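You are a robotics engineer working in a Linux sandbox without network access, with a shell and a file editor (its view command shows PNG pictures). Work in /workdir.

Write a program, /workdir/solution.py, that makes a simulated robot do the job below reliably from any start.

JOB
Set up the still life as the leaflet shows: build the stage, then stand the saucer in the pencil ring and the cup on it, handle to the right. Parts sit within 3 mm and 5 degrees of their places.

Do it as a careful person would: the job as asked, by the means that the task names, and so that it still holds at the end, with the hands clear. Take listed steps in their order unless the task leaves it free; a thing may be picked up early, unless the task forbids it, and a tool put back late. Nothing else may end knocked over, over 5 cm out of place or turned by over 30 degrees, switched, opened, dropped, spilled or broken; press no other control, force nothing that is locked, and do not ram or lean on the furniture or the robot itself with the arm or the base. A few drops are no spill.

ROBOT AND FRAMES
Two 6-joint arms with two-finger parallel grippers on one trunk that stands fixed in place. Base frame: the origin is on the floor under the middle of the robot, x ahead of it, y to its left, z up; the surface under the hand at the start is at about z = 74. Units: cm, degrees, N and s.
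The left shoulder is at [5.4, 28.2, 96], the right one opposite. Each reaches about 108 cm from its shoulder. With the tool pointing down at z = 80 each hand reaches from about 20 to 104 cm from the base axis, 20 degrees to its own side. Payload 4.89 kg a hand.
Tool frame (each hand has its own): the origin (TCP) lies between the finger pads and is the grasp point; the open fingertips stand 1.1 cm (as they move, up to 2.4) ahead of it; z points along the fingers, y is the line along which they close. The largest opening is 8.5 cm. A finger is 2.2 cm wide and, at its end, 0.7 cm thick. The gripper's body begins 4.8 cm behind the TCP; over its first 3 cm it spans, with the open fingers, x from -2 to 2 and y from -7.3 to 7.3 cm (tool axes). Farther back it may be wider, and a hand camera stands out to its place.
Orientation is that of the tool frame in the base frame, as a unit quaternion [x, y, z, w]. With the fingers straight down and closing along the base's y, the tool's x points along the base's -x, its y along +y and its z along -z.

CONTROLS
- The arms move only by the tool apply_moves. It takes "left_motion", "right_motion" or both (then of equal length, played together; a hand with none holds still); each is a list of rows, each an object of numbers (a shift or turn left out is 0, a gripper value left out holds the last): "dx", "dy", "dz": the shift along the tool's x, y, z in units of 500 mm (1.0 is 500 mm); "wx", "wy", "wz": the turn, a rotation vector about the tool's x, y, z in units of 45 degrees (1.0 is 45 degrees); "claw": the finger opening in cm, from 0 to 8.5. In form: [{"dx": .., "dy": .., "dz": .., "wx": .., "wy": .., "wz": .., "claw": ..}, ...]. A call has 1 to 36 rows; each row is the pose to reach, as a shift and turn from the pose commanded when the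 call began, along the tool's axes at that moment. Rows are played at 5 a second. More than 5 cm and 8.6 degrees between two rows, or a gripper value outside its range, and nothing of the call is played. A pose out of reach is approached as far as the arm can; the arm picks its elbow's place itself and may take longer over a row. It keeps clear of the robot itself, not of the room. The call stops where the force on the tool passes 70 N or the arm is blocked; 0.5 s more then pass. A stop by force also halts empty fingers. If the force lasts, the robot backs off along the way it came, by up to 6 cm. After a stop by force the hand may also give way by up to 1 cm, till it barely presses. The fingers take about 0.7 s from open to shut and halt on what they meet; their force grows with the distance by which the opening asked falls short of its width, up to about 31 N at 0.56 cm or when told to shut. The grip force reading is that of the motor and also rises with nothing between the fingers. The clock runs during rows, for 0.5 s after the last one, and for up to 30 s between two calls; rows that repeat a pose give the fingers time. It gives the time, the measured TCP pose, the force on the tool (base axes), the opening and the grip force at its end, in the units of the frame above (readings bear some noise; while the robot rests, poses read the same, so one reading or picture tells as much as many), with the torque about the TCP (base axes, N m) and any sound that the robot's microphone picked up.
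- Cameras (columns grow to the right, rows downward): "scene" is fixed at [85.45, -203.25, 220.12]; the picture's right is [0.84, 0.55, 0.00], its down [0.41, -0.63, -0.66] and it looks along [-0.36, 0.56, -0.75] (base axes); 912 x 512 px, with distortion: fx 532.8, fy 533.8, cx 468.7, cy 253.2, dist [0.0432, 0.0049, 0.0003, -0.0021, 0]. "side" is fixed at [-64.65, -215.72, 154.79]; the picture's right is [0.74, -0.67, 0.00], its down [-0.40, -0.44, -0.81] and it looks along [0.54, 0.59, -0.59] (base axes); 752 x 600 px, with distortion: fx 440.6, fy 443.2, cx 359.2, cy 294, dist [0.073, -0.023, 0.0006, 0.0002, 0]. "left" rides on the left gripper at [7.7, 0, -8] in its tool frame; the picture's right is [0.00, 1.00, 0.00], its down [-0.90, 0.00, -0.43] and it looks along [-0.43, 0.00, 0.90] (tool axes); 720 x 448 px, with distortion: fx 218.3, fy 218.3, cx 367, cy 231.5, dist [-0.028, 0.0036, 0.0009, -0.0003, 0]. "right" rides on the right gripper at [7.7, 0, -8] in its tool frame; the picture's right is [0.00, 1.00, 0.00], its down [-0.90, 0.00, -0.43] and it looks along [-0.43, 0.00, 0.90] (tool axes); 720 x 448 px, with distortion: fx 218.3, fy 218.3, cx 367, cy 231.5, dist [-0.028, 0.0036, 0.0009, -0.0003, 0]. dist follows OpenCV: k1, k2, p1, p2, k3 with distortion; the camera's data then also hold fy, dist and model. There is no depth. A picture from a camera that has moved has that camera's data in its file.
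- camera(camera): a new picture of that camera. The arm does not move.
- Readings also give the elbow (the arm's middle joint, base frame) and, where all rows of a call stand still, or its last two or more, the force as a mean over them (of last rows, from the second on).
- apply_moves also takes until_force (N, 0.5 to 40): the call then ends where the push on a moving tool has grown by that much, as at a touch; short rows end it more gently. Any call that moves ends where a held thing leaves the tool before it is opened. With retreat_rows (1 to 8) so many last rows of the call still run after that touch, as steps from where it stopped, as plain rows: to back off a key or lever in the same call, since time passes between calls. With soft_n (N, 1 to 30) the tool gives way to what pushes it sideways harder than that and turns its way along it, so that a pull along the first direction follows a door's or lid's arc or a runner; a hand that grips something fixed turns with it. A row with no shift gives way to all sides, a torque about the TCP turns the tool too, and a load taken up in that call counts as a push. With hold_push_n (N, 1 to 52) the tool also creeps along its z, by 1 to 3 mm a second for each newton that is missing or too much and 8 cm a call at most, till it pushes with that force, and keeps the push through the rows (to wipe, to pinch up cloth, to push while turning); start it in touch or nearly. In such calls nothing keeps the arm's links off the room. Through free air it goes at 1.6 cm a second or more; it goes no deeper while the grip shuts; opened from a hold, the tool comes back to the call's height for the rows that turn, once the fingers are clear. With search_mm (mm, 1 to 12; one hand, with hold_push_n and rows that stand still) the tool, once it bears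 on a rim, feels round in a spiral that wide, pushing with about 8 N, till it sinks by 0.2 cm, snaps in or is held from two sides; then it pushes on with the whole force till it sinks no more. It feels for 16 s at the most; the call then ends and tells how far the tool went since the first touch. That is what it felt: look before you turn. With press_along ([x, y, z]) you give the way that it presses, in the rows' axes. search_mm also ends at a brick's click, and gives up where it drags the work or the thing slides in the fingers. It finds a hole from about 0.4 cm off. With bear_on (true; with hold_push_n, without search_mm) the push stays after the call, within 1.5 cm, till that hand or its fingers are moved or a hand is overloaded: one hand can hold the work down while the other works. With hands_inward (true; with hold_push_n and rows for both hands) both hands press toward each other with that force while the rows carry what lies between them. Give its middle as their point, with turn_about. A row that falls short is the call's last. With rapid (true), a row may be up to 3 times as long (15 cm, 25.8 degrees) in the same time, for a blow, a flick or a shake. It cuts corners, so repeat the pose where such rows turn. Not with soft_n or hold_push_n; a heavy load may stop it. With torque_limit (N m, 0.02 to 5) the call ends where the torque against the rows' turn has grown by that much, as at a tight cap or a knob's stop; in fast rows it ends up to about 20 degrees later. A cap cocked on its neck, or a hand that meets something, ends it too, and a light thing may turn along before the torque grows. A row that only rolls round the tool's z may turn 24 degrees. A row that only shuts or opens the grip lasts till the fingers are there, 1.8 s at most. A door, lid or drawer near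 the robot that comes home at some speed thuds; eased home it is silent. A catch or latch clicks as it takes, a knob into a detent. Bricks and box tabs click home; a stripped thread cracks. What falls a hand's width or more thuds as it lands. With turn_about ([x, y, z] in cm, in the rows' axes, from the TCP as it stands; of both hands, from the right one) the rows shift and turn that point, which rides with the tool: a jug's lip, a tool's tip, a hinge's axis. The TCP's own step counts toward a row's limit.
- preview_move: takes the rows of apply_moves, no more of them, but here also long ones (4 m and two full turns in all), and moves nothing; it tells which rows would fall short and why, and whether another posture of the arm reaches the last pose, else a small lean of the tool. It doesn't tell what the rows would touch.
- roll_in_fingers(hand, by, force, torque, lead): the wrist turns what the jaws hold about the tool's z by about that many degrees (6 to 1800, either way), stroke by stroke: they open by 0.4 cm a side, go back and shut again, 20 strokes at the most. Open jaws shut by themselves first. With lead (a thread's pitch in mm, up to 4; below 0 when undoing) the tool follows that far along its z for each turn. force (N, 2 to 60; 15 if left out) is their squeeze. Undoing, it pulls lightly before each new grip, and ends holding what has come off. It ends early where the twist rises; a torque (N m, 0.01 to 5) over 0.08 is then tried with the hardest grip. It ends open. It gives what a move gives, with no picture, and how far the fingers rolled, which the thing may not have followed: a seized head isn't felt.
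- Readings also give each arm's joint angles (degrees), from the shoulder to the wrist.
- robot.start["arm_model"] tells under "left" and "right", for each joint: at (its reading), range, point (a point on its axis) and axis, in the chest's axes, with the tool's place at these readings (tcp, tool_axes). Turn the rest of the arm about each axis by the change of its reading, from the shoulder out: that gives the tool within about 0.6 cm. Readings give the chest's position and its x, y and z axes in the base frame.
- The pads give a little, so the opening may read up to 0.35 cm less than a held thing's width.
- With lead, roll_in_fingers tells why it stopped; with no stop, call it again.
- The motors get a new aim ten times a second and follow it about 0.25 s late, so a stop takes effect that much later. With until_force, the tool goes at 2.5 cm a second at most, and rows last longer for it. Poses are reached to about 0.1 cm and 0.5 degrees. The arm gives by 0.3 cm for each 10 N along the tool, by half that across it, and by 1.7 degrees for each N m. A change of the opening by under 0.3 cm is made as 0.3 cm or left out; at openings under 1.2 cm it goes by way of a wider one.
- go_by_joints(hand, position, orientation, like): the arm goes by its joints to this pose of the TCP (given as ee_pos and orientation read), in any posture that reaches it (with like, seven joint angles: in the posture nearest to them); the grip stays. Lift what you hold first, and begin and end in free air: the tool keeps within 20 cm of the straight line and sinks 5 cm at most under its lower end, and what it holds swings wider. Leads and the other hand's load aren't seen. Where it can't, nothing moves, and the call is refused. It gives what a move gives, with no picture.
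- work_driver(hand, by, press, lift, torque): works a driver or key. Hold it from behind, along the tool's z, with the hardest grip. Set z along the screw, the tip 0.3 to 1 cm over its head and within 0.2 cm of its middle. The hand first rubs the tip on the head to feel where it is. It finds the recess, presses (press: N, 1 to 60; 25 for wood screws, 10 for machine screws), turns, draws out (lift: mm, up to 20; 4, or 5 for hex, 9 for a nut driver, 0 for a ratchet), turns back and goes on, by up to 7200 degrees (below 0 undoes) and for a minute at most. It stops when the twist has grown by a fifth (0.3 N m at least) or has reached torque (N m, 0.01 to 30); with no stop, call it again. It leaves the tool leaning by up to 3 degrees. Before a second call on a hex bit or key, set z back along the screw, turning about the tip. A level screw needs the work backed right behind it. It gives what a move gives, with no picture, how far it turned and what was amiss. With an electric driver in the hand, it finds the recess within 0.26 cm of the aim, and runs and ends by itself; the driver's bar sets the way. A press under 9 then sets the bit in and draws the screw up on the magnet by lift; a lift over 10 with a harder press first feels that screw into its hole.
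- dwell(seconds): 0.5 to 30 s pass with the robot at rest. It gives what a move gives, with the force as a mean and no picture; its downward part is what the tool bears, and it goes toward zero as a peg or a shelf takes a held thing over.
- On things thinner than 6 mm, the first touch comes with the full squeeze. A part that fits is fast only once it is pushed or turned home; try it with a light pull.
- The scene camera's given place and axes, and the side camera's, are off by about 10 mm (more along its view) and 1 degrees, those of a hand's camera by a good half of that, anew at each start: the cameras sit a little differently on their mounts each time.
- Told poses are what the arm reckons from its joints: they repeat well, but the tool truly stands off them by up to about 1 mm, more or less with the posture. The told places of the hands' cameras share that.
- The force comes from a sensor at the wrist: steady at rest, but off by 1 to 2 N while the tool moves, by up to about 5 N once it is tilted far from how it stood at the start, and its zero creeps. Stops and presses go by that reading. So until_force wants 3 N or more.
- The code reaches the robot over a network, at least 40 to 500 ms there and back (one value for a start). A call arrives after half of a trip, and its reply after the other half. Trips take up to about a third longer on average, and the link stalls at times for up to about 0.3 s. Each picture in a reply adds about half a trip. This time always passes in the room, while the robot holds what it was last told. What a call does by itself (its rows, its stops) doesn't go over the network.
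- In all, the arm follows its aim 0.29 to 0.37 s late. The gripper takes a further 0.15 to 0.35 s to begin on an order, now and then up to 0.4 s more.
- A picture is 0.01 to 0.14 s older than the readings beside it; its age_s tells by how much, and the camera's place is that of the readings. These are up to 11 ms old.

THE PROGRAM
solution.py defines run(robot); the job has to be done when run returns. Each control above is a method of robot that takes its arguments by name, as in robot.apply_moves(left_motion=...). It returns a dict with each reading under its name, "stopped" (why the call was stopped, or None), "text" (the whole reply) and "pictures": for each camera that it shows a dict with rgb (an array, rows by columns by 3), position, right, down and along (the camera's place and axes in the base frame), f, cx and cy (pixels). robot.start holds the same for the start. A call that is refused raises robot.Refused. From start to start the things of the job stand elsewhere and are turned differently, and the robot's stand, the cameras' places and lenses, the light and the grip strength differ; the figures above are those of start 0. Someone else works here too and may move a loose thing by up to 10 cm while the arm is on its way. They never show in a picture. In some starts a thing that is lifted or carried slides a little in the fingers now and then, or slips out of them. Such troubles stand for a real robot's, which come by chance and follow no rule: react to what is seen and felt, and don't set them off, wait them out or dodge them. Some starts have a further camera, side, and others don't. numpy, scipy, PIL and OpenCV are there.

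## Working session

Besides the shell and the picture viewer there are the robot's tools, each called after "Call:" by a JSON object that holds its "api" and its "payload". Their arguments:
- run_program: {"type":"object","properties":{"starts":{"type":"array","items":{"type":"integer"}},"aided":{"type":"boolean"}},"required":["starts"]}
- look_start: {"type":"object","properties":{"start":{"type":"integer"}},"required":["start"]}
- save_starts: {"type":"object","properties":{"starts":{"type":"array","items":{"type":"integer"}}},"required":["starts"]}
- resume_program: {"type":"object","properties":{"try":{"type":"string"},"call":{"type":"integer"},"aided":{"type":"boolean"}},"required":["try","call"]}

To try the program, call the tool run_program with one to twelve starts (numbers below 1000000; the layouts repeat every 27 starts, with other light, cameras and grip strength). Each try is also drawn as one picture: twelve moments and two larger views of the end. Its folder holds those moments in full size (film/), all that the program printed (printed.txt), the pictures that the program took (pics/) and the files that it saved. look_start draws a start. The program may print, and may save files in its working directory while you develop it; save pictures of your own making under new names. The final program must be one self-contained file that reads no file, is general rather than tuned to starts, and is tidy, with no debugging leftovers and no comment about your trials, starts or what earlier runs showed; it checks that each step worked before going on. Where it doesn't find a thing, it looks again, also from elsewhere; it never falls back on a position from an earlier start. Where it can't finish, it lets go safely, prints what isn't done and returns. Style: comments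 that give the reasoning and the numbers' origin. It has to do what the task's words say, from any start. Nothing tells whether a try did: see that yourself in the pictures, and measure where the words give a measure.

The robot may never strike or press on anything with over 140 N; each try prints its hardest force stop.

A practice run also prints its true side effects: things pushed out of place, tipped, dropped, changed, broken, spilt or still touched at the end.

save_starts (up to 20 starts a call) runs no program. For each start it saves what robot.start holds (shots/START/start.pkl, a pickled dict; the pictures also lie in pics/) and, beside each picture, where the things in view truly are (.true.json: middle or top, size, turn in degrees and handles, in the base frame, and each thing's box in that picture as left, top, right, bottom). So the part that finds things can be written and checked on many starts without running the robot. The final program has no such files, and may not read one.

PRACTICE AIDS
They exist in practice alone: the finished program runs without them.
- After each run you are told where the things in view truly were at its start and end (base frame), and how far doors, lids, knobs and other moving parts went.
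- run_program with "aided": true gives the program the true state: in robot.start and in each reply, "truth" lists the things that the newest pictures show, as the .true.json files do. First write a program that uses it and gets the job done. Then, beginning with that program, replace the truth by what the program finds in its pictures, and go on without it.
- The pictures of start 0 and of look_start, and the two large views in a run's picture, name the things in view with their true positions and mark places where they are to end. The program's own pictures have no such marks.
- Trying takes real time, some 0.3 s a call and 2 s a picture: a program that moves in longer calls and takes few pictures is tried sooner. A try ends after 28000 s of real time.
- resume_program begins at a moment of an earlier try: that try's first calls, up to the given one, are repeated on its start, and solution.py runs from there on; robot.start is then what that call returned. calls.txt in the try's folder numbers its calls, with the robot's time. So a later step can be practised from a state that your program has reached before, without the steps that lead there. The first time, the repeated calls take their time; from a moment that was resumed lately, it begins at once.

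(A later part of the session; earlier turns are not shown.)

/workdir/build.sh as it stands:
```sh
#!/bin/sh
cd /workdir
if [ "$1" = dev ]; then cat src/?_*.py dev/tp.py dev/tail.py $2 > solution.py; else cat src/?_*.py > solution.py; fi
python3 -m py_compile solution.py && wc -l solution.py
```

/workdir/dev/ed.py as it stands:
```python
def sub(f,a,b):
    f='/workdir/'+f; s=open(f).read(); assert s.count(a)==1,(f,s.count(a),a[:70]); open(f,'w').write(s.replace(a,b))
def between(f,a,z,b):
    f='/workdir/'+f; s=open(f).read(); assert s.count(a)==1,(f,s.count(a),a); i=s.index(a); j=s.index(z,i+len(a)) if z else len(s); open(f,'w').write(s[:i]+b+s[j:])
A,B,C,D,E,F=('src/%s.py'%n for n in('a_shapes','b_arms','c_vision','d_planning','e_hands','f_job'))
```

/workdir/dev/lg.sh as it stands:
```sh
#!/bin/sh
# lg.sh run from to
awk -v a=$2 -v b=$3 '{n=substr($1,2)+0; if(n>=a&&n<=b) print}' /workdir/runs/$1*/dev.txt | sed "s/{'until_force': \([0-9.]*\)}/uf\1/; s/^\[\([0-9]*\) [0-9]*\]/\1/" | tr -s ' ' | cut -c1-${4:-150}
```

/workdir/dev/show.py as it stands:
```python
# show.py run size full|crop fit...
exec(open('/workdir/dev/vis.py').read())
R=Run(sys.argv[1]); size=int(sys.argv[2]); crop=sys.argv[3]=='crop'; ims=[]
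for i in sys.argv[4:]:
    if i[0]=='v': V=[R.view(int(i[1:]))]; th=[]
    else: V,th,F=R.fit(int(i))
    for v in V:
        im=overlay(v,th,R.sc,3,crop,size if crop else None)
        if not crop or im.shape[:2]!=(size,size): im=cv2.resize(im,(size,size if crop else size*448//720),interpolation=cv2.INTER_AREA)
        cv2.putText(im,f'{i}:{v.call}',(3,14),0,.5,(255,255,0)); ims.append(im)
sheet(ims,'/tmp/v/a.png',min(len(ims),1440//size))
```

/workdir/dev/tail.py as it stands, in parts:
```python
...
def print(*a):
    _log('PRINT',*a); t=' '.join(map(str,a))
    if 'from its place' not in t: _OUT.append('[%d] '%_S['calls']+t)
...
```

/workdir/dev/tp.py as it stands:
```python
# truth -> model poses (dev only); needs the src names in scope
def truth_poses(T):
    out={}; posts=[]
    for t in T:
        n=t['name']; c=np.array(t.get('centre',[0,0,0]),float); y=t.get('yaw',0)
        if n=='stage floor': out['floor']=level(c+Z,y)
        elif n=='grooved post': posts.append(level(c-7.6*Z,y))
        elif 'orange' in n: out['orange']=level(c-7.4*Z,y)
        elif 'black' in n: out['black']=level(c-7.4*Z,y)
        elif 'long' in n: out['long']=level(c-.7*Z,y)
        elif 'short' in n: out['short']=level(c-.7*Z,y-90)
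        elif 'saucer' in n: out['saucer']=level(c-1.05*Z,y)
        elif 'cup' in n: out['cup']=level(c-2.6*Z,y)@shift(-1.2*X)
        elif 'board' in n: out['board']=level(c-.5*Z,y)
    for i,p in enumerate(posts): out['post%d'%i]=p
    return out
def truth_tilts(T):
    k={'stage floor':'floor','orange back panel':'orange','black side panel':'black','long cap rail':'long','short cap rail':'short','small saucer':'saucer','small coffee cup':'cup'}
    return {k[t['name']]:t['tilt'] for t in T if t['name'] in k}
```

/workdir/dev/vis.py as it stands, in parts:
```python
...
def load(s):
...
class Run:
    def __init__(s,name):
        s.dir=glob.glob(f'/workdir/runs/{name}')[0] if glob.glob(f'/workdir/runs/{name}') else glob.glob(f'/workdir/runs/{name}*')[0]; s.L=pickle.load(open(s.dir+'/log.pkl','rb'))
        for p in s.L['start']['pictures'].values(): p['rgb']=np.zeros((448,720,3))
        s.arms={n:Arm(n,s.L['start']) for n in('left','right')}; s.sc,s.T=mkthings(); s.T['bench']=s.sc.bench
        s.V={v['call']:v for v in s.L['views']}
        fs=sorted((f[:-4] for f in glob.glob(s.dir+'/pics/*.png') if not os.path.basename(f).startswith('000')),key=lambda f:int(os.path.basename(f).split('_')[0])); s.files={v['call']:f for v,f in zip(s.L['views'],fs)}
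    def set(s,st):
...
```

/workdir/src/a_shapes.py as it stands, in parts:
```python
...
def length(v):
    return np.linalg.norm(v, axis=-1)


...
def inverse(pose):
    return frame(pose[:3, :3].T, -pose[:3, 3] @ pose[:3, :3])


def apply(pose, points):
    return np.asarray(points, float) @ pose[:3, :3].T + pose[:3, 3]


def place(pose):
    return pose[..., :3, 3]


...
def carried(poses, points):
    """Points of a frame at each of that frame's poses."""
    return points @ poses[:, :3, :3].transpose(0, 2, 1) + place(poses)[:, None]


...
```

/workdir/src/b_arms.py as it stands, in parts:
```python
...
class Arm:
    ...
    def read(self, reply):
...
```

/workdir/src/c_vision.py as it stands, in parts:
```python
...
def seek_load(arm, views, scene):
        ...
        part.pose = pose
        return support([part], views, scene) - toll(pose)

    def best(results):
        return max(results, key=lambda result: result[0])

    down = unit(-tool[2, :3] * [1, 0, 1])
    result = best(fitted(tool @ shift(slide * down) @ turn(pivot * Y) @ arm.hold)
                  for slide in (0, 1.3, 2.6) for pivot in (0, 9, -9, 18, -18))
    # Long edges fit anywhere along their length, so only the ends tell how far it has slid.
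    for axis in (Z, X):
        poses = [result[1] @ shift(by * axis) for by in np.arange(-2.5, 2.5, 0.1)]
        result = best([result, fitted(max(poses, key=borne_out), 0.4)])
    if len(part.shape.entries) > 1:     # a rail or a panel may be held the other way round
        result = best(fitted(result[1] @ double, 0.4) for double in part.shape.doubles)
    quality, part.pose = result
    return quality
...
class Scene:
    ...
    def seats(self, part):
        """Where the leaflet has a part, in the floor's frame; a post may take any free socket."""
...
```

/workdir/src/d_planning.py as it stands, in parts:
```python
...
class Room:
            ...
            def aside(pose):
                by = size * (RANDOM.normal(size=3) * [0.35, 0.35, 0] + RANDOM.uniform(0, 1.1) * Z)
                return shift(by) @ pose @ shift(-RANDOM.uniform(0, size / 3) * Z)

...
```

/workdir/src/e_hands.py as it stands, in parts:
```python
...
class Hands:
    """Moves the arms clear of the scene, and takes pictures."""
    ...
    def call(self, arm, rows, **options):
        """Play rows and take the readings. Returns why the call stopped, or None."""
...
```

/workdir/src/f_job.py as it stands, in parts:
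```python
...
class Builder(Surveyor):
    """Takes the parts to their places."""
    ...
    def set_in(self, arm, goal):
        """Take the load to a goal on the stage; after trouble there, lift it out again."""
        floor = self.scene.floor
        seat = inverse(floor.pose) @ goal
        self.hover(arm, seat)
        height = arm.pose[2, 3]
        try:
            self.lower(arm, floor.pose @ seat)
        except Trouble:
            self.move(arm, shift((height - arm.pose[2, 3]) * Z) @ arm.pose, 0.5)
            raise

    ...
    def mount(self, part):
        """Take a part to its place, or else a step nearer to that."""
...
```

```bash
cd /workdir && dev/lg.sh 019_start50 8 172 150 | grep -v "aligned" | sed 's/ T \[[^]]*\]//; s/stopped in row.*/STOP/' | cut -c1-125; python3 dev/show.py 019_start50 460 crop 1 3
```

```text
11 seek#2 orange back panel [7, 9, 11] 0.67 orange err [ 0.03 -0.03 0.08] [ -4.1 -86.4 0.2]
11 grasp right [ 74.1 -30.37 78.32] z [ 0.89 -0.04 -0.46] x [-0.05 -1. -0. ] skew 24
12 r 4 2.4 [ 82.74 -41.25 86.03] F [-0.1 -0.8 0.4] gap 2.42 
15 fit#3 [15] [0.3] orange err [-0.02 -0.04 0.07] [ -4.4 -86.3 0. ]
15 seek#4 orange back panel [15] 0.46 orange err [ 4.77 4.57 -1.35] [ 69.3 71.8 -69.6]
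17 r 12 uf8 [ 74.07 -30.34 78.28] F [ 2.5 1.8 -1.7] gap 2.42 
18 r 4 0 [ 74.08 -30.33 78.4 ] F [3.2 1.4 0.6] gap 0.97 
19 r 9 uf30 [ 74.11 -30.31 81.79] F [ 3.7 1.5 -0.3] gap 0.47 
19 PRINT pass on from right
20 l 4 2.4 [ 61.97 37.95 111.96] F [ 0.1 -0.1 0. ] gap 2.46 
28 load#5 [25, 27, 28] 0.73 orange err [-0.05 -0.01 0.11] [ 57.7 46.8 -23.4]
28 hold change [-0.07 -0.05 0.61] [-0. 0. -0.]
31 l 11 uf8 [ 64.96 -17.46 89.66] F [-2.6 2.7 -3.4] gap 2.46 
32 l 4 0 [ 64.96 -17.46 89.67] F [-1.9 2.5 -3.2] gap 0.39 
33 r 4 2.4 [ 71.44 -30.19 93.42] F [ 1.5 -1. -1.1] gap 2.42 
39 l 8 uf5 [ 82.97 3.63 108.83] F [-2.4 0.6 -1.1] gap 0.39 
44 fit#6 [41, 43, 44] [0.7] floor err [ 0.01 -0. 0.03] [-0. 0. 0.4]
44 load#7 [41, 43, 44] 0.46 orange err [ 0. -0.11 0.02] [0.6 0.4 0. ]
44 hold change [ 0.26 -0.07 0.17] [-0. -1. -0.]
44 fit#8 [41, 43, 44] [0.46 0.8 0.7 0.48 0.47] orange err [ 0.04 -0.11 0.08] [ 0.7 0.5 -0. ] floor err [ 0. -0.02 0.03] [-0. 
45 l 36 uf12 [82.96 3.91 91.93] F [-2.2 -0.6 -1. ] gap 0.39 
46 l 32 uf12 [82.97 3.89 91.22] F [-3. 0. -1.5] gap 0.39 STOP
48 PRINT once more: the orange back panel touches something too early
50 l 9 uf5 [ 82.93 3.99 108.73] F [-2.7 1. -1.5] gap 0.39 
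55 fit#9 [52, 54, 55] [0.62] floor err [ 0.03 -0.03 0.03] [-0. 0. 0.3]
55 load#10 [52, 54, 55] 0.39 orange err [-0.06 0.07 0.16] [-1.8 0. -0.5]
55 hold change [-0.03 0.08 -0.19] [0. 2. 0.]
55 fit#11 [52, 54, 55] [0.37 0.8 0.56 0.51 0.43] orange err [0.01 0.22 0.13] [-1.8 -0.1 -0.5] floor err [ 0.03 -0.01 0.03] [-
56 l 36 uf12 [83.05 4.04 93.22] F [-1.8 2.4 -1.8] gap 0.39 STOP
57 PRINT once more: the orange back panel touches something too early
59 l 9 uf5 [ 82.97 3.65 108.66] F [-2.4 0.5 -1.4] gap 0.39 
65 fit#12 [61, 64, 65] [0.12] floor err [-2.14 1.57 0.03] [-0. 0. 11.7]
65 seek#13 stage floor [61, 64, 65] 0.53 floor err [ 0.07 -0.05 0.06] [ 0. 0. -0.3]
65 load#14 [61, 64, 65] 0.27 orange err [ 0.12 7.24 -1.78] [11. -0. -0.]
65 PRINT once more: the orange back panel does not sit in the fingers as it did
65 PRINT pass on from left
68 r 4 2.4 [ 61.96 -38. 111.96] F [ 0.4 0.1 -0.1] gap 2.42 
74 load#15 [71, 73, 74] 0.32 orange err [0.07 0.33 2.93] [32.9 24.8 -2.4]
74 hold change [3.15 0.36 1.34] [ 2. -24. -0.]
78 r 11 uf8 [ 68.62 -27.89 97.53] F [ 0.4 -0.2 0.7] gap 2.42 
79 r 4 0 [ 68.55 -27.94 97.49] F [-1.8 -2.3 0.5] gap 0.43 
80 l 4 2.4 [ 62.72 -20.34 91.41] F [-2.7 2.5 -3.7] gap 2.42 
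85 r 9 uf5 [ 84.68 -0.77 110.73] F [ 1. -1. -0.7] gap 0.39 STOP
91 fit#16 [88, 90, 91] [0.72] floor err [ 0.02 -0.05 0.06] [-0. -0. -0.3]
91 load#17 [88, 90, 91] 0.39 orange err [-0.33 -1.34 -1.76] [ 9.4 -1.2 -1.6]
91 hold change [-1.31 -0.03 3.55] [ 0. 10. 0.]
91 fit#18 [88, 90, 91] [0.42 0.8 0.66 0.55 0.74] orange err [-0.34 -1.35 -1.77] [ 9.4 -1.1 -1.7] floor err [ 0.03 -0.07 0.06]
92 PRINT once more: there is no clear way for the right arm
92 PRINT pass on from right
93 l 4 2.4 [ 62.06 38.07 111.93] F [ 0.1 -0.8 -0.1] gap 2.42 
99 load#19 [96, 98, 99] 0.37 orange err [-0.72 -2.42 -0.74] [-19.9 -66.2 -77.2]
99 hold change [ 0.87 -0.02 -3.42] [-0. -0. -1.]
102 l 12 uf8 [ 65.21 -20.16 106.56] F [-1.2 -0.5 0.7] gap 2.42 STOP
103 PRINT once more: the fingers missed the orange back panel
103 PRINT trouble: the orange back panel could not be set in
104 r 36 uf4 [ 73.22 -33.68 88.94] F [ 2.5 -0.6 -2.9] gap 0.39 
105 r 36 uf4 [ 73.3 -33.69 88.85] F [ 2.6 0.7 -3.3] gap 0.39 STOP
106 r 4 2.4 [ 73.33 -33.42 89.11] F [ 5.1 6.9 13.4] gap 2.18 
107 r 7 [ 73.45 -34.02 88.62] F [ 3.3 1. -1.3] gap 2.38 STOP
118 fit#20 [113, 114, 117, 118] [0.55] board err [ 0.1 -0.05 0.03] [-0. 0. -0.3]
118 seek#21 orange back panel [113, 114, 117, 118] 0.68 orange err [ 0.11 -0.1 0.02] [-25.8 82. 5.7]
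118 seek#22 saucer [113, 114, 117, 118] 0.73 saucer err [ 0.1 -0.07 0.02] [ 0.6 -0.5 3.7]
118 === mount orange back panel
126 seek#23 orange back panel [121, 123, 126] 0.66 orange err [0.02 0. 0.02] [-26.3 82.4 5.5]
126 grasp left [ 63.29 -19.79 78.72] z [ 0.34 -0.78 -0.53] x [-0.93 -0.36 -0.06] skew 24
128 l 4 2.4 [ 61.92 37.96 111.95] F [-0.1 -0.9 0.3] gap 2.42 
130 fit#24 [130] [0.68] orange err [ 0.18 -0.03 0.03] [-26.6 83. 5.5]
130 seek#25 orange back panel [130] 0.66 orange err [ 0.2 -0.04 0.05] [-26.7 83.1 5.4]
132 l 11 uf8 [ 63.42 -19.82 78.79] F [-2.9 1.3 -1.5] gap 2.42 
133 l 4 0 [ 63.41 -19.81 78.84] F [-2.1 1.3 -0.1] gap 1.05 
134 l 9 uf30 [ 63.39 -19.88 82.28] F [-2.6 0.1 -0.6] gap 0.66 
134 PRINT pass on from left
135 r 4 2.4 [ 62.07 -38.02 112.05] F [ 0.6 -0.5 0.3] gap 2.42 
141 load#26 [138, 140, 141] 0.71 orange err [ 0.01 -0.06 0.01] [ 54. -22.5 -16.6]
141 hold change [ 0.12 -0.02 0.69] [-0. 2. -0.]
145 r 11 uf8 [ 72.11 -31.49 94.36] F [ 2.6 -0.8 -0.2] gap 2.42 
146 r 4 0 [ 72.11 -31.5 94.36] F [ 2.3 -0.3 -0.6] gap 0.39 
147 l 4 2.4 [ 70.61 -23.05 99.48] F [-2.2 0.6 -2. ] gap 2.42 
152 r 8 uf5 [ 84.61 -0.82 108.91] F [ 1.9 -1. -0.4] gap 0.39 
157 fit#27 [154, 156, 157] [0.74] floor err [ 0.05 -0.08 0.06] [-0. 0. -0.4]
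157 load#28 [154, 156, 157] 0.65 orange err [0.07 0.01 0.21] [ 3.1 -1. -0.2]
157 hold change [-0.04 -0.01 0.04] [-0. 3. -0.]
157 fit#29 [154, 156, 157] [0.65 0.8 0.65 0.59 0.73] orange err [0.08 0.02 0.18] [ 3.1 -1. -0.3] floor err [ 0.04 -0.08 0.06]
158 r 7 uf12 [ 84.72 -0.13 107.26] F [ 0.6 -1.3 0.1] gap 0.39 
161 r 12 uf4 [ 84.75 -0.07 106.33] F [ 1.3 -0.4 -0.3] gap 0.39 
162 r 3 uf12 [ 84.76 0.08 106.21] F [ 0.6 -1. -0.3] gap 0.39 
163 r 12 uf4 [ 84.79 0.09 105.34] F [ 0.7 -0.8 0.2] gap 0.39 
164 r 8 uf15 [ 84.58 -0.73 105.55] F [ 1.5 0.1 -0.3] gap 0.39 
165 r 29 uf12 [84.6 -0.68 92.09] F [ 1.2 -1.2 -0.7] gap 0.39 
166 r 13 uf8 [84.59 -0.72 91.48] F [ 1.4 -0.9 1.3] gap 0.39 STOP
167 r 4 2.4 [84.6 -0.72 91.48] F [ 1.2 -1. 1.3] gap 2.42 
170 fit#30 [169, 170] [0.53 0.62] orange err [ 0.06 -0.05 0.06] [ 0.1 0.4 -0.1] floor err [ 0.07 -0.08 0.06] [-0. 0. -0.4]
170 PRINT the orange back panel is 0.4 mm aside, -0.0 mm up and 0.5 degrees from its place
172 PRINT not in place: black side panel, long cap rail, short cap rail, saucer, cupTraceback (most recent call last):
  File "/workdir/dev/show.py", line 6, in <module>
    else: V,th,F=R.fit(int(i))
                 ~~~~~^^^^^^^^
  File "<string>", line 61, in fit
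  File "<string>", line 57, in view
AssertionError
```

View /tmp/v/a.png

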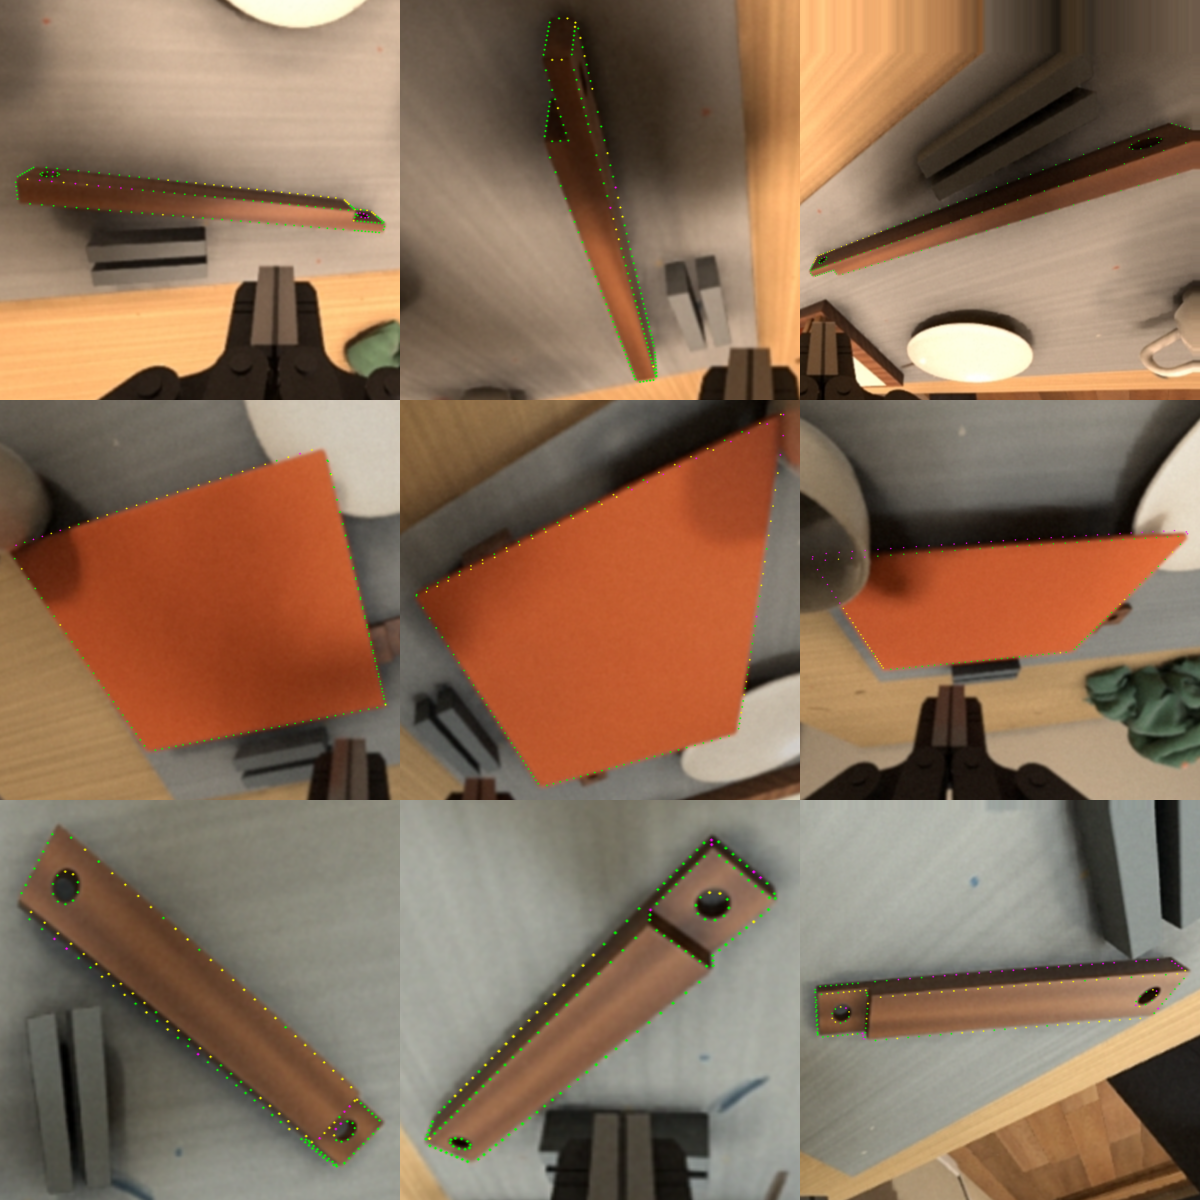

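```bash
cd /workdir && sed -i "s/s.files={v\['call'\]:f for v,f in zip(s.L\['views'\],fs)}/s.files={v['call']:f for v,f in zip(s.L['views'],fs[-len(s.L['views']):])}/" dev/vis.py && ls runs/019_start50/pics | head -5; python3 dev/show.py 019_start50 460 crop 11
```

```text
225_right.json
225_right.png
228_left.json
228_left.png
229_right.json
```

View /tmp/v/a.png

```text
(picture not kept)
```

```bash
cd /workdir && cat > /tmp/e5.py <<'E'
exec(open('/workdir/dev/ed.py').read())
sub(F,"""        floor = self.scene.floor
        seat = inverse(floor.pose) @ goal
""","""        floor, part = self.scene.floor, arm.load
        seat = min(self.scene.seats(part), key=lambda seat: length(place(floor.pose @ seat - goal)))
        # Of the part's like sides, that which is to go down counts as its foot from here on.
        arm.hold = arm.hold @ inverse(goal) @ floor.pose @ seat
        part.pose = arm.pose @ arm.hold
""")
sub(C,"for pivot in (0, 9, -9, 18, -18))","for pivot in range(-30, 31, 10))")
E
python3 /tmp/e5.py; cat > dev/drop.py <<'E'

_DR=dict(todo=DROPS,on=False,rng=None)
_br=Builder.bring
def _bring(s,arm,tool):
    k=arm.load.name.split()[0]; _DR['on']=k in _DR['todo']
    try: _br(s,arm,tool)
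    finally: _DR['on']=False
Builder.bring=_bring
_pl=Hands.play
def _play(s,arm,poses,**o):
    if _DR['on'] and arm.load and len(poses)>6 and not o:
        if _DR['rng'] is None: _DR['rng']=np.random.default_rng(int(abs(arm.mount[0,3])*1e6))
        low=carried(poses,apply(arm.hold,arm.load.shape.hull))[...,2].min(1)-75.2
        n=_DR['rng'].choice(np.flatnonzero((low<max(13,low.min()+1)))); _DR['on']=False
        _pl(s,arm,poses[:n+1]); _DR['todo'].remove(arm.load.name.split()[0]); print('DROP',arm.load.name.split()[0],'%.0f'%low[n])
        s.call(arm,[{'claw':arm.load.shape.width+1.5}]*5)
    return _pl(s,arm,poses,**o)
Hands.play=_play
E
(echo "DROPS=['orange','black','long','short']"; cat dev/drop.py) > /tmp/drop.py; ./build.sh dev /tmp/drop.py
```

```text
2531 solution.py
```

Call:
{"api": "run_program", "payload": {"starts": [1,2,3,4,5,6], "aided": true}}

```text
start 1: the program ran to its end; ended at 1226 s after 452 calls; force stops 0; side effects: none; picture: runs/020_start1/film.png
truly, at the start (base frame, cm): stage floor middle [71.9, 9.4, 76.2], turned 15.0 degrees; grooved post middle [89.5, 43.4, 84.9], turned -87.0 degrees; grooved post middle [89.9, 36.4, 84.9], turned -87.0 degrees; grooved post middle [90.3, 29.4, 84.9], turned -87.0 degrees; orange back panel middle [96.4, -26.3, 82.6], turned -87.0 degrees; black side panel middle [75.7, 23.3, 82.6], turned 3.0 degrees; long cap rail middle [88.2, -28.5, 75.9], turned -104.0 degrees; short cap rail middle [75.1, 35.7, 75.9], turned 49.0 degrees; small saucer middle [66.2, -18.5, 76.0], turned 44.0 degrees; small coffee cup middle [76.8, -39.5, 77.8], turned -10.0 degrees
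truly, at the end (base frame, cm): stage floor middle [74.6, 1.1, 76.2], turned -93.0 degrees; grooved post middle [67.0, 11.2, 84.9], turned -93.0 degrees; grooved post middle [83.2, 10.2, 85.0], turned -93.0 degrees; grooved post middle [82.2, -9.3, 85.0], turned 177.0 degrees; orange back panel middle [82.7, 0.5, 84.9], turned 87.0 degrees; black side panel middle [75.4, 14.4, 80.3], turned 26.0 degrees; long cap rail middle [88.2, -28.5, 75.9], turned -104.0 degrees; short cap rail middle [75.1, 35.6, 75.9], turned 49.0 degrees; small saucer middle [66.1, -18.5, 75.9], turned 43.0 degrees; small coffee cup middle [76.9, -39.5, 77.8], turned -10.0 degrees
[152] DROP orange 6
[153] trouble: the orange back panel has slipped out of the fingers
[169] tip up by right
[186] trouble: the orange back panel did not come up
[203] tip up by right
[220] trouble: the orange back panel did not come up
[236] tip up by left
[451] trouble: the black side panel lies where the fingers cannot take it
[452] not in place: black side panel, long cap rail, short cap rail, saucer, cup
calls 452 pics 143 cpu 96

start 2: the program ran to its end; ended at 1437 s after 534 calls; force stops 0; side effects: none; picture: runs/020_start2/film.png
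truly, at the start (base frame, cm): stage floor middle [84.8, 10.2, 76.2], turned 95.0 degrees; grooved post middle [86.1, 51.5, 84.9], turned -86.0 degrees; grooved post middle [86.6, 44.5, 84.9], turned -86.0 degrees; grooved post middle [87.2, 37.5, 84.9], turned -86.0 degrees; orange back panel middle [94.1, -18.1, 82.6], turned -86.0 degrees; black side panel middle [72.6, 31.2, 82.6], turned 4.0 degrees; long cap rail middle [86.8, -23.2, 75.9], turned -106.0 degrees; short cap rail middle [65.9, 44.5, 75.9], turned -11.0 degrees; small saucer middle [67.3, -12.0, 76.2], turned -153.0 degrees; small coffee cup middle [70.7, -29.8, 77.8], turned -65.0 degrees; still life work board middle [79.1, 11.9, 75.7], turned -86.0 degrees
truly, at the end (base frame, cm): stage floor middle [71.0, 10.3, 76.2], turned -85.0 degrees; grooved post middle [62.4, 19.4, 84.9], turned -84.0 degrees; grooved post middle [78.0, 20.6, 84.9], turned -84.0 degrees; grooved post middle [79.6, 1.2, 84.9], turned 95.0 degrees; orange back panel middle [78.8, 10.9, 84.6], turned -85.0 degrees; black side panel middle [72.4, 25.3, 81.3], turned 9.0 degrees; long cap rail middle [86.8, -23.2, 75.9], turned -106.0 degrees; short cap rail middle [65.9, 44.5, 75.9], turned -11.0 degrees; small saucer middle [67.3, -12.0, 76.2], turned -153.0 degrees; small coffee cup middle [70.7, -29.8, 77.8], turned -65.0 degrees
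[157] DROP orange 5
[158] trouble: the orange back panel has slipped out of the fingers
[175] tip up by right
[192] trouble: the orange back panel did not come up
[208] tip up by right
[225] trouble: the orange back panel did not come up
[242] tip up by right
[532] trouble: the black side panel was not found
[534] not in place: black side panel, long cap rail, short cap rail, saucer, cup
calls 534 pics 164 cpu 91

start 3: the program ran to its end; ended at 793 s after 275 calls; force stops 0; side effects: none; picture: runs/020_start3/film.png
truly, at the start (base frame, cm): stage floor middle [71.6, -1.5, 76.2], turned -177.0 degrees; grooved post middle [91.6, 39.6, 84.9], turned -91.0 degrees; grooved post middle [91.5, 32.6, 84.9], turned -91.0 degrees; grooved post middle [91.4, 25.6, 84.9], turned -91.0 degrees; orange back panel middle [93.3, -30.4, 82.6], turned -91.0 degrees; black side panel middle [76.3, 20.6, 82.6], turned -1.0 degrees; long cap rail middle [69.9, -33.4, 75.9], turned -5.0 degrees; short cap rail middle [76.1, 33.1, 75.9], turned -27.0 degrees; small saucer middle [72.0, -20.2, 76.2], turned -100.0 degrees; small coffee cup middle [70.3, -48.5, 76.1], turned -33.0 degrees
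truly, at the end (base frame, cm): stage floor middle [75.5, 3.6, 76.2], turned -90.0 degrees; grooved post middle [83.3, -6.3, 84.9], turned -91.0 degrees; grooved post middle [83.4, 13.3, 84.9], turned -90.0 degrees; grooved post middle [67.8, 13.4, 84.9], turned -1.0 degrees; orange back panel middle [97.6, -20.1, 76.4], turned -97.0 degrees; black side panel middle [76.3, 20.6, 82.6], turned -1.0 degrees; long cap rail middle [69.9, -33.4, 75.9], turned -5.0 degrees; short cap rail middle [76.1, 33.1, 75.9], turned -27.0 degrees; small saucer middle [72.0, -20.2, 76.2], turned -100.0 degrees; small coffee cup middle [70.3, -48.5, 76.1], turned -33.0 degrees
[157] DROP orange 11
[158] trouble: the orange back panel has slipped out of the fingers
[174] restage orange back panel
[174] restage orange back panel
[174] nudge orange back panel
[174] trouble: the orange back panel lies where the fingers cannot take it
[190] restage orange back panel
[274] trouble: the orange back panel lies where the fingers cannot take it
[275] not in place: orange back panel, black side panel, long cap rail, short cap rail, saucer, cup
calls 275 pics 92 cpu 62

start 4: the program ran to its end; ended at 1371 s after 484 calls; force stops 0; side effects: none; picture: runs/020_start4/film.png
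truly, at the start (base frame, cm): stage floor middle [86.6, 12.0, 76.2], turned 14.0 degrees; grooved post middle [91.8, 48.3, 84.9], turned -90.0 degrees; grooved post middle [91.8, 41.3, 84.9], turned -90.0 degrees; grooved post middle [91.8, 34.3, 84.9], turned -90.0 degrees; orange back panel middle [94.7, -21.7, 82.6], turned -90.0 degrees; black side panel middle [76.8, 29.0, 82.6], turned 0.0 degrees; long cap rail middle [87.4, -20.7, 75.9], turned -90.0 degrees; short cap rail middle [70.9, 42.5, 75.9], turned 144.0 degrees; small saucer middle [66.5, -9.6, 76.2], turned 178.0 degrees; small coffee cup middle [68.8, -26.5, 77.8], turned -148.0 degrees; still life work board middle [81.8, 9.3, 75.7], turned -90.0 degrees
truly, at the end (base frame, cm): stage floor middle [72.4, 10.8, 76.2], turned -91.0 degrees; grooved post middle [80.1, 0.9, 84.9], turned -92.0 degrees; grooved post middle [64.8, 20.7, 84.9], turned -91.0 degrees; grooved post middle [80.4, 20.4, 84.9], turned -180.0 degrees; orange back panel middle [80.3, 10.6, 84.6], turned -91.0 degrees; black side panel middle [76.1, 24.6, 82.0], turned 2.0 degrees; long cap rail middle [87.4, -20.7, 75.9], turned -90.0 degrees; short cap rail middle [70.9, 42.5, 75.9], turned 144.0 degrees; small saucer middle [66.5, -9.6, 76.2], turned 178.0 degrees; small coffee cup middle [68.8, -26.5, 77.8], turned -148.0 degrees
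[152] DROP orange 11
[153] trouble: the orange back panel has slipped out of the fingers
[175] trouble: the orange back panel is not where it was
[196] trouble: the orange back panel is not where it was
[225] tip up by left
[242] trouble: the orange back panel did not come up
[259] tip up by left
[483] trouble: the black side panel is not where it was
[484] not in place: black side panel, long cap rail, short cap rail, saucer, cup
calls 484 pics 168 cpu 87

start 5: the program ran to its end; ended at 833 s after 312 calls; force stops 0; side effects: none; picture: runs/020_start5/film.png
truly, at the start (base frame, cm): stage floor middle [75.6, 1.5, 76.2], turned -167.0 degrees; grooved post middle [90.8, 40.8, 84.9], turned -90.0 degrees; grooved post middle [90.9, 33.8, 84.9], turned -90.0 degrees; grooved post middle [91.0, 26.8, 84.9], turned -90.0 degrees; orange back panel middle [94.2, -29.2, 82.6], turned -90.0 degrees; black side panel middle [76.0, 21.4, 82.6], turned 0.0 degrees; long cap rail middle [85.8, -30.0, 75.9], turned -108.0 degrees; short cap rail middle [96.2, 27.0, 75.9], turned -10.0 degrees; small saucer middle [70.0, -20.9, 76.2], turned -118.0 degrees; small coffee cup middle [72.5, -40.2, 77.8], turned 139.0 degrees
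truly, at the end (base frame, cm): stage floor middle [75.7, 1.9, 76.2], turned -91.0 degrees; grooved post middle [83.3, -8.0, 84.9], turned -91.0 degrees; grooved post middle [83.6, 11.6, 84.9], turned -92.0 degrees; grooved post middle [68.0, 11.8, 84.9], turned -1.0 degrees; orange back panel middle [98.9, -20.1, 76.5], turned -96.0 degrees; black side panel middle [76.0, 21.4, 82.6], turned 0.0 degrees; long cap rail middle [85.7, -30.0, 75.9], turned -107.0 degrees; short cap rail middle [96.2, 27.0, 75.9], turned -10.0 degrees; small saucer middle [70.0, -20.9, 76.2], turned -118.0 degrees; small coffee cup middle [72.5, -40.2, 77.8], turned 139.0 degrees
[157] DROP orange 10
[158] trouble: the orange back panel has slipped out of the fingers
[179] trouble: the orange back panel was not found
[201] trouble: the orange back panel was not found
[223] trouble: the orange back panel was not found
[245] trouble: the orange back panel was not found
[267] trouble: the orange back panel was not found
[310] trouble: the orange back panel was not found
[312] not in place: orange back panel, black side panel, long cap rail, short cap rail, saucer, cup
calls 312 pics 114 cpu 56

start 6: the program ran to its end; ended at 1468 s after 522 calls; force stops 0; side effects: none; picture: runs/020_start6/film.png
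truly, at the start (base frame, cm): stage floor middle [80.7, 0.2, 76.2], turned -85.0 degrees; grooved post middle [86.9, 39.8, 84.9], turned -85.0 degrees; grooved post middle [87.5, 32.9, 84.9], turned -85.0 degrees; grooved post middle [88.1, 25.9, 84.9], turned -85.0 degrees; orange back panel middle [95.4, -29.7, 82.6], turned -85.0 degrees; black side panel middle [73.6, 19.4, 82.6], turned 5.0 degrees; long cap rail middle [88.1, -29.3, 75.9], turned -85.0 degrees; short cap rail middle [69.8, 29.4, 75.9], turned 44.0 degrees; small saucer middle [72.4, -19.8, 76.2], turned -179.0 degrees; small coffee cup middle [72.2, -33.9, 77.8], turned 120.0 degrees; still life work board middle [80.2, 0.2, 75.7], turned -85.0 degrees
truly, at the end (base frame, cm): stage floor middle [73.0, 2.0, 76.2], turned -86.0 degrees; grooved post middle [81.5, -7.3, 84.9], turned -86.0 degrees; grooved post middle [80.2, 12.3, 84.9], turned -86.0 degrees; grooved post middle [64.6, 11.3, 84.9], turned -86.0 degrees; orange back panel middle [80.9, 2.5, 84.6], turned -86.0 degrees; black side panel middle [74.7, 20.2, 77.6], turned 48.0 degrees; long cap rail middle [88.2, -29.6, 75.9], turned -85.0 degrees; short cap rail middle [69.8, 29.4, 75.9], turned 44.0 degrees; small saucer middle [72.4, -19.7, 76.2], turned -178.0 degrees; small coffee cup middle [72.2, -33.9, 77.8], turned 120.0 degrees
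[152] DROP orange 5
[153] trouble: the orange back panel has slipped out of the fingers
[169] tip up by right
[186] trouble: the orange back panel did not come up
[203] tip up by right
[220] trouble: the orange back panel did not come up
[237] tip up by right
[520] trouble: the black side panel was not found
[522] not in place: black side panel, long cap rail, short cap rail, saucer, cup
calls 522 pics 168 cpu 82
```

```bash
cd /workdir && cat > dev/pr.sh <<'E'
#!/bin/sh
for d in /workdir/runs/$1*; do echo "$(basename $d): $(grep PRINT $d/dev.txt | sed 's/^\[\([0-9]*\) [0-9]*\] PRINT/\1/; s/ is [0-9.]* mm aside.*/ ok?/; s/trouble: the//; s/ back panel//; s/ side panel//; s/ cap rail//; s/has slipped.*/slip/; s/lies where.*/stuck/' | grep -v "post ok\|restage\|not in place" | awk '{k=$0; sub(/^[0-9]* /,"",k); if(c[k]++<3) printf "%s; ",$0}' | tr -s ' ')"; done
E
chmod +x dev/pr.sh; dev/pr.sh 020; dev/lg.sh 020_start1 169 186 150 | sed 's/ T \[[^]]*\]//; s/stopped in row \([0-9]*\).*/STOP\1/'; dev/lg.sh 020_start1 240 256 150 | sed 's/ T \[[^]]*\]//; s/stopped in row \([0-9]*\).*/STOP\1/'
```

```text
020_start1: 152 DROP orange 6; 153 orange slip; 169 tip up by right; 186 orange did not come up; 203 tip up by right; 220 orange did not come up; 236 tip up by left; 252 pass on from left; 301 the orange ok?; 313 DROP black 12; 314 black slip; 334 black is not where it was; 355 black was not found; 376 black is not where it was; 397 black is not where it was; 417 nudge black; 417 black stuck; 434 nudge black; 434 black stuck; 451 nudge black; 451 black stuck; 
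020_start2: 157 DROP orange 5; 158 orange slip; 175 tip up by right; 192 orange did not come up; 208 tip up by right; 225 orange did not come up; 242 tip up by right; 260 orange did not come up; 328 pass on from right; 371 the orange ok?; 383 DROP black 8; 384 black slip; 405 black was not found; 423 black is not where it was; 444 black was not found; 466 black was not found; 
020_start3: 157 DROP orange 11; 158 orange slip; 174 nudge orange; 174 orange stuck; 190 nudge orange; 190 orange stuck; 207 nudge orange; 207 orange stuck; 
020_start4: 152 DROP orange 11; 153 orange slip; 175 orange is not where it was; 196 orange is not where it was; 225 tip up by left; 242 orange did not come up; 259 tip up by left; 276 orange did not come up; 318 the orange ok?; 330 DROP black 10; 331 black slip; 352 black was not found; 380 black is not where it was; 394 black is not where it was; 408 black is not where it was; 
020_start5: 157 DROP orange 10; 158 orange slip; 179 orange was not found; 201 orange was not found; 223 orange was not found; 289 orange is not where it was; 
020_start6: 152 DROP orange 5; 153 orange slip; 169 tip up by right; 186 orange did not come up; 203 tip up by right; 220 orange did not come up; 237 tip up by right; 254 orange did not come up; 304 tip up by left; 320 pass on from left; 353 the orange ok?; 366 DROP black 12; 367 black slip; 388 black was not found; 410 black was not found; 432 black was not found; 
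169 seek#49 orange back panel [165, 167, 169] 0.84 orange err [ 0.1 -0.13 -0.03] [-5.8 83.6 -1.9]
169 PRINT tip up by right
171 l 4 0 [ 62. 37.97 111.89] F [ 0.4 -0.1 0.5] gap 0.0 
173 r 4 4.5 [ 62.01 -37.96 112.04] F [ 0.7 0. -0.6] gap 4.48 
177 l 11 uf4 [ 84.66 -15.42 79.12] F [ 0.5 -0.1 0.3] gap 0.0 
178 l 36 uf3 [ 84.6 -15.34 77.82] F [1.3 0.7 1.2] gap 0.0 STOP17
179 r 11 uf4 [ 85.86 -33.82 79.96] F [1. 0.2 0.1] gap 4.48 
180 r 13 uf3 [ 85.81 -33.73 79.33] F [0.4 0.6 0.2] gap 4.48 STOP11
181 r 28 uf6 [ 85.81 -32.9 79.37] F [ 0.5 -0.7 -1.1] gap 4.51 STOP14
182 r 23 uf30 [ 85.68 -29.12 89.49] F [ 0.7 0.5 -0.1] gap 4.48 
183 r 4 0 [ 85.67 -29.13 89.51] F [0.5 0.6 0.2] gap 0.0 
186 PRINT trouble: the orange back panel did not come up
243 r 10 uf4 [ 86.54 -35.38 79.91] F [ 0.5 0.7 -0.8] gap 0.0 
244 r 36 uf3 [ 86.55 -35.41 79.11] F [1. 0.4 0.1] gap 0.0 STOP11
245 l 10 uf4 [ 84.78 -17.3 79.57] F [0.6 0.1 0.1] gap 4.51 
246 l 13 uf3 [ 84.7 -17.4 78.47] F [ 0.4 0.2 -0.1] gap 4.51 
247 l 28 uf6 [ 84.76 -18.6 78.5 ] F [ 0.4 1.8 -0.2] gap 4.51 STOP17
248 l 23 uf30 [ 84.94 -21.16 88.91] F [ 1.1 0.7 -0.3] gap 4.51 
249 l 4 0 [ 84.93 -21.12 88.88] F [ 1.3 1.3 -0.2] gap 0.41 
252 PRINT pass on from left
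253 r 4 2.4 [ 62.1 -38.04 111.95] F [ 0.7 0.2 -1. ] gap 2.4 
```

```bash
cd /workdir && ls && wc -l src/*.py && ls runs | tail -20
```

```text
__pycache__
build.sh
dev
pics
runs
shots
solution.py
src
start0
   522 src/a_shapes.py
   128 src/b_arms.py
   633 src/c_vision.py
   424 src/d_planning.py
   251 src/e_hands.py
   458 src/f_job.py
  2416 total
015_start20
016_start22
016_start24
016_start25
016_start26
016_start44
016_start45
016_start47
016_start50
016_start71
016_start98
017_start47
018_start71
019_start50
020_start1
020_start2
020_start3
020_start4
020_start5
020_start6
```

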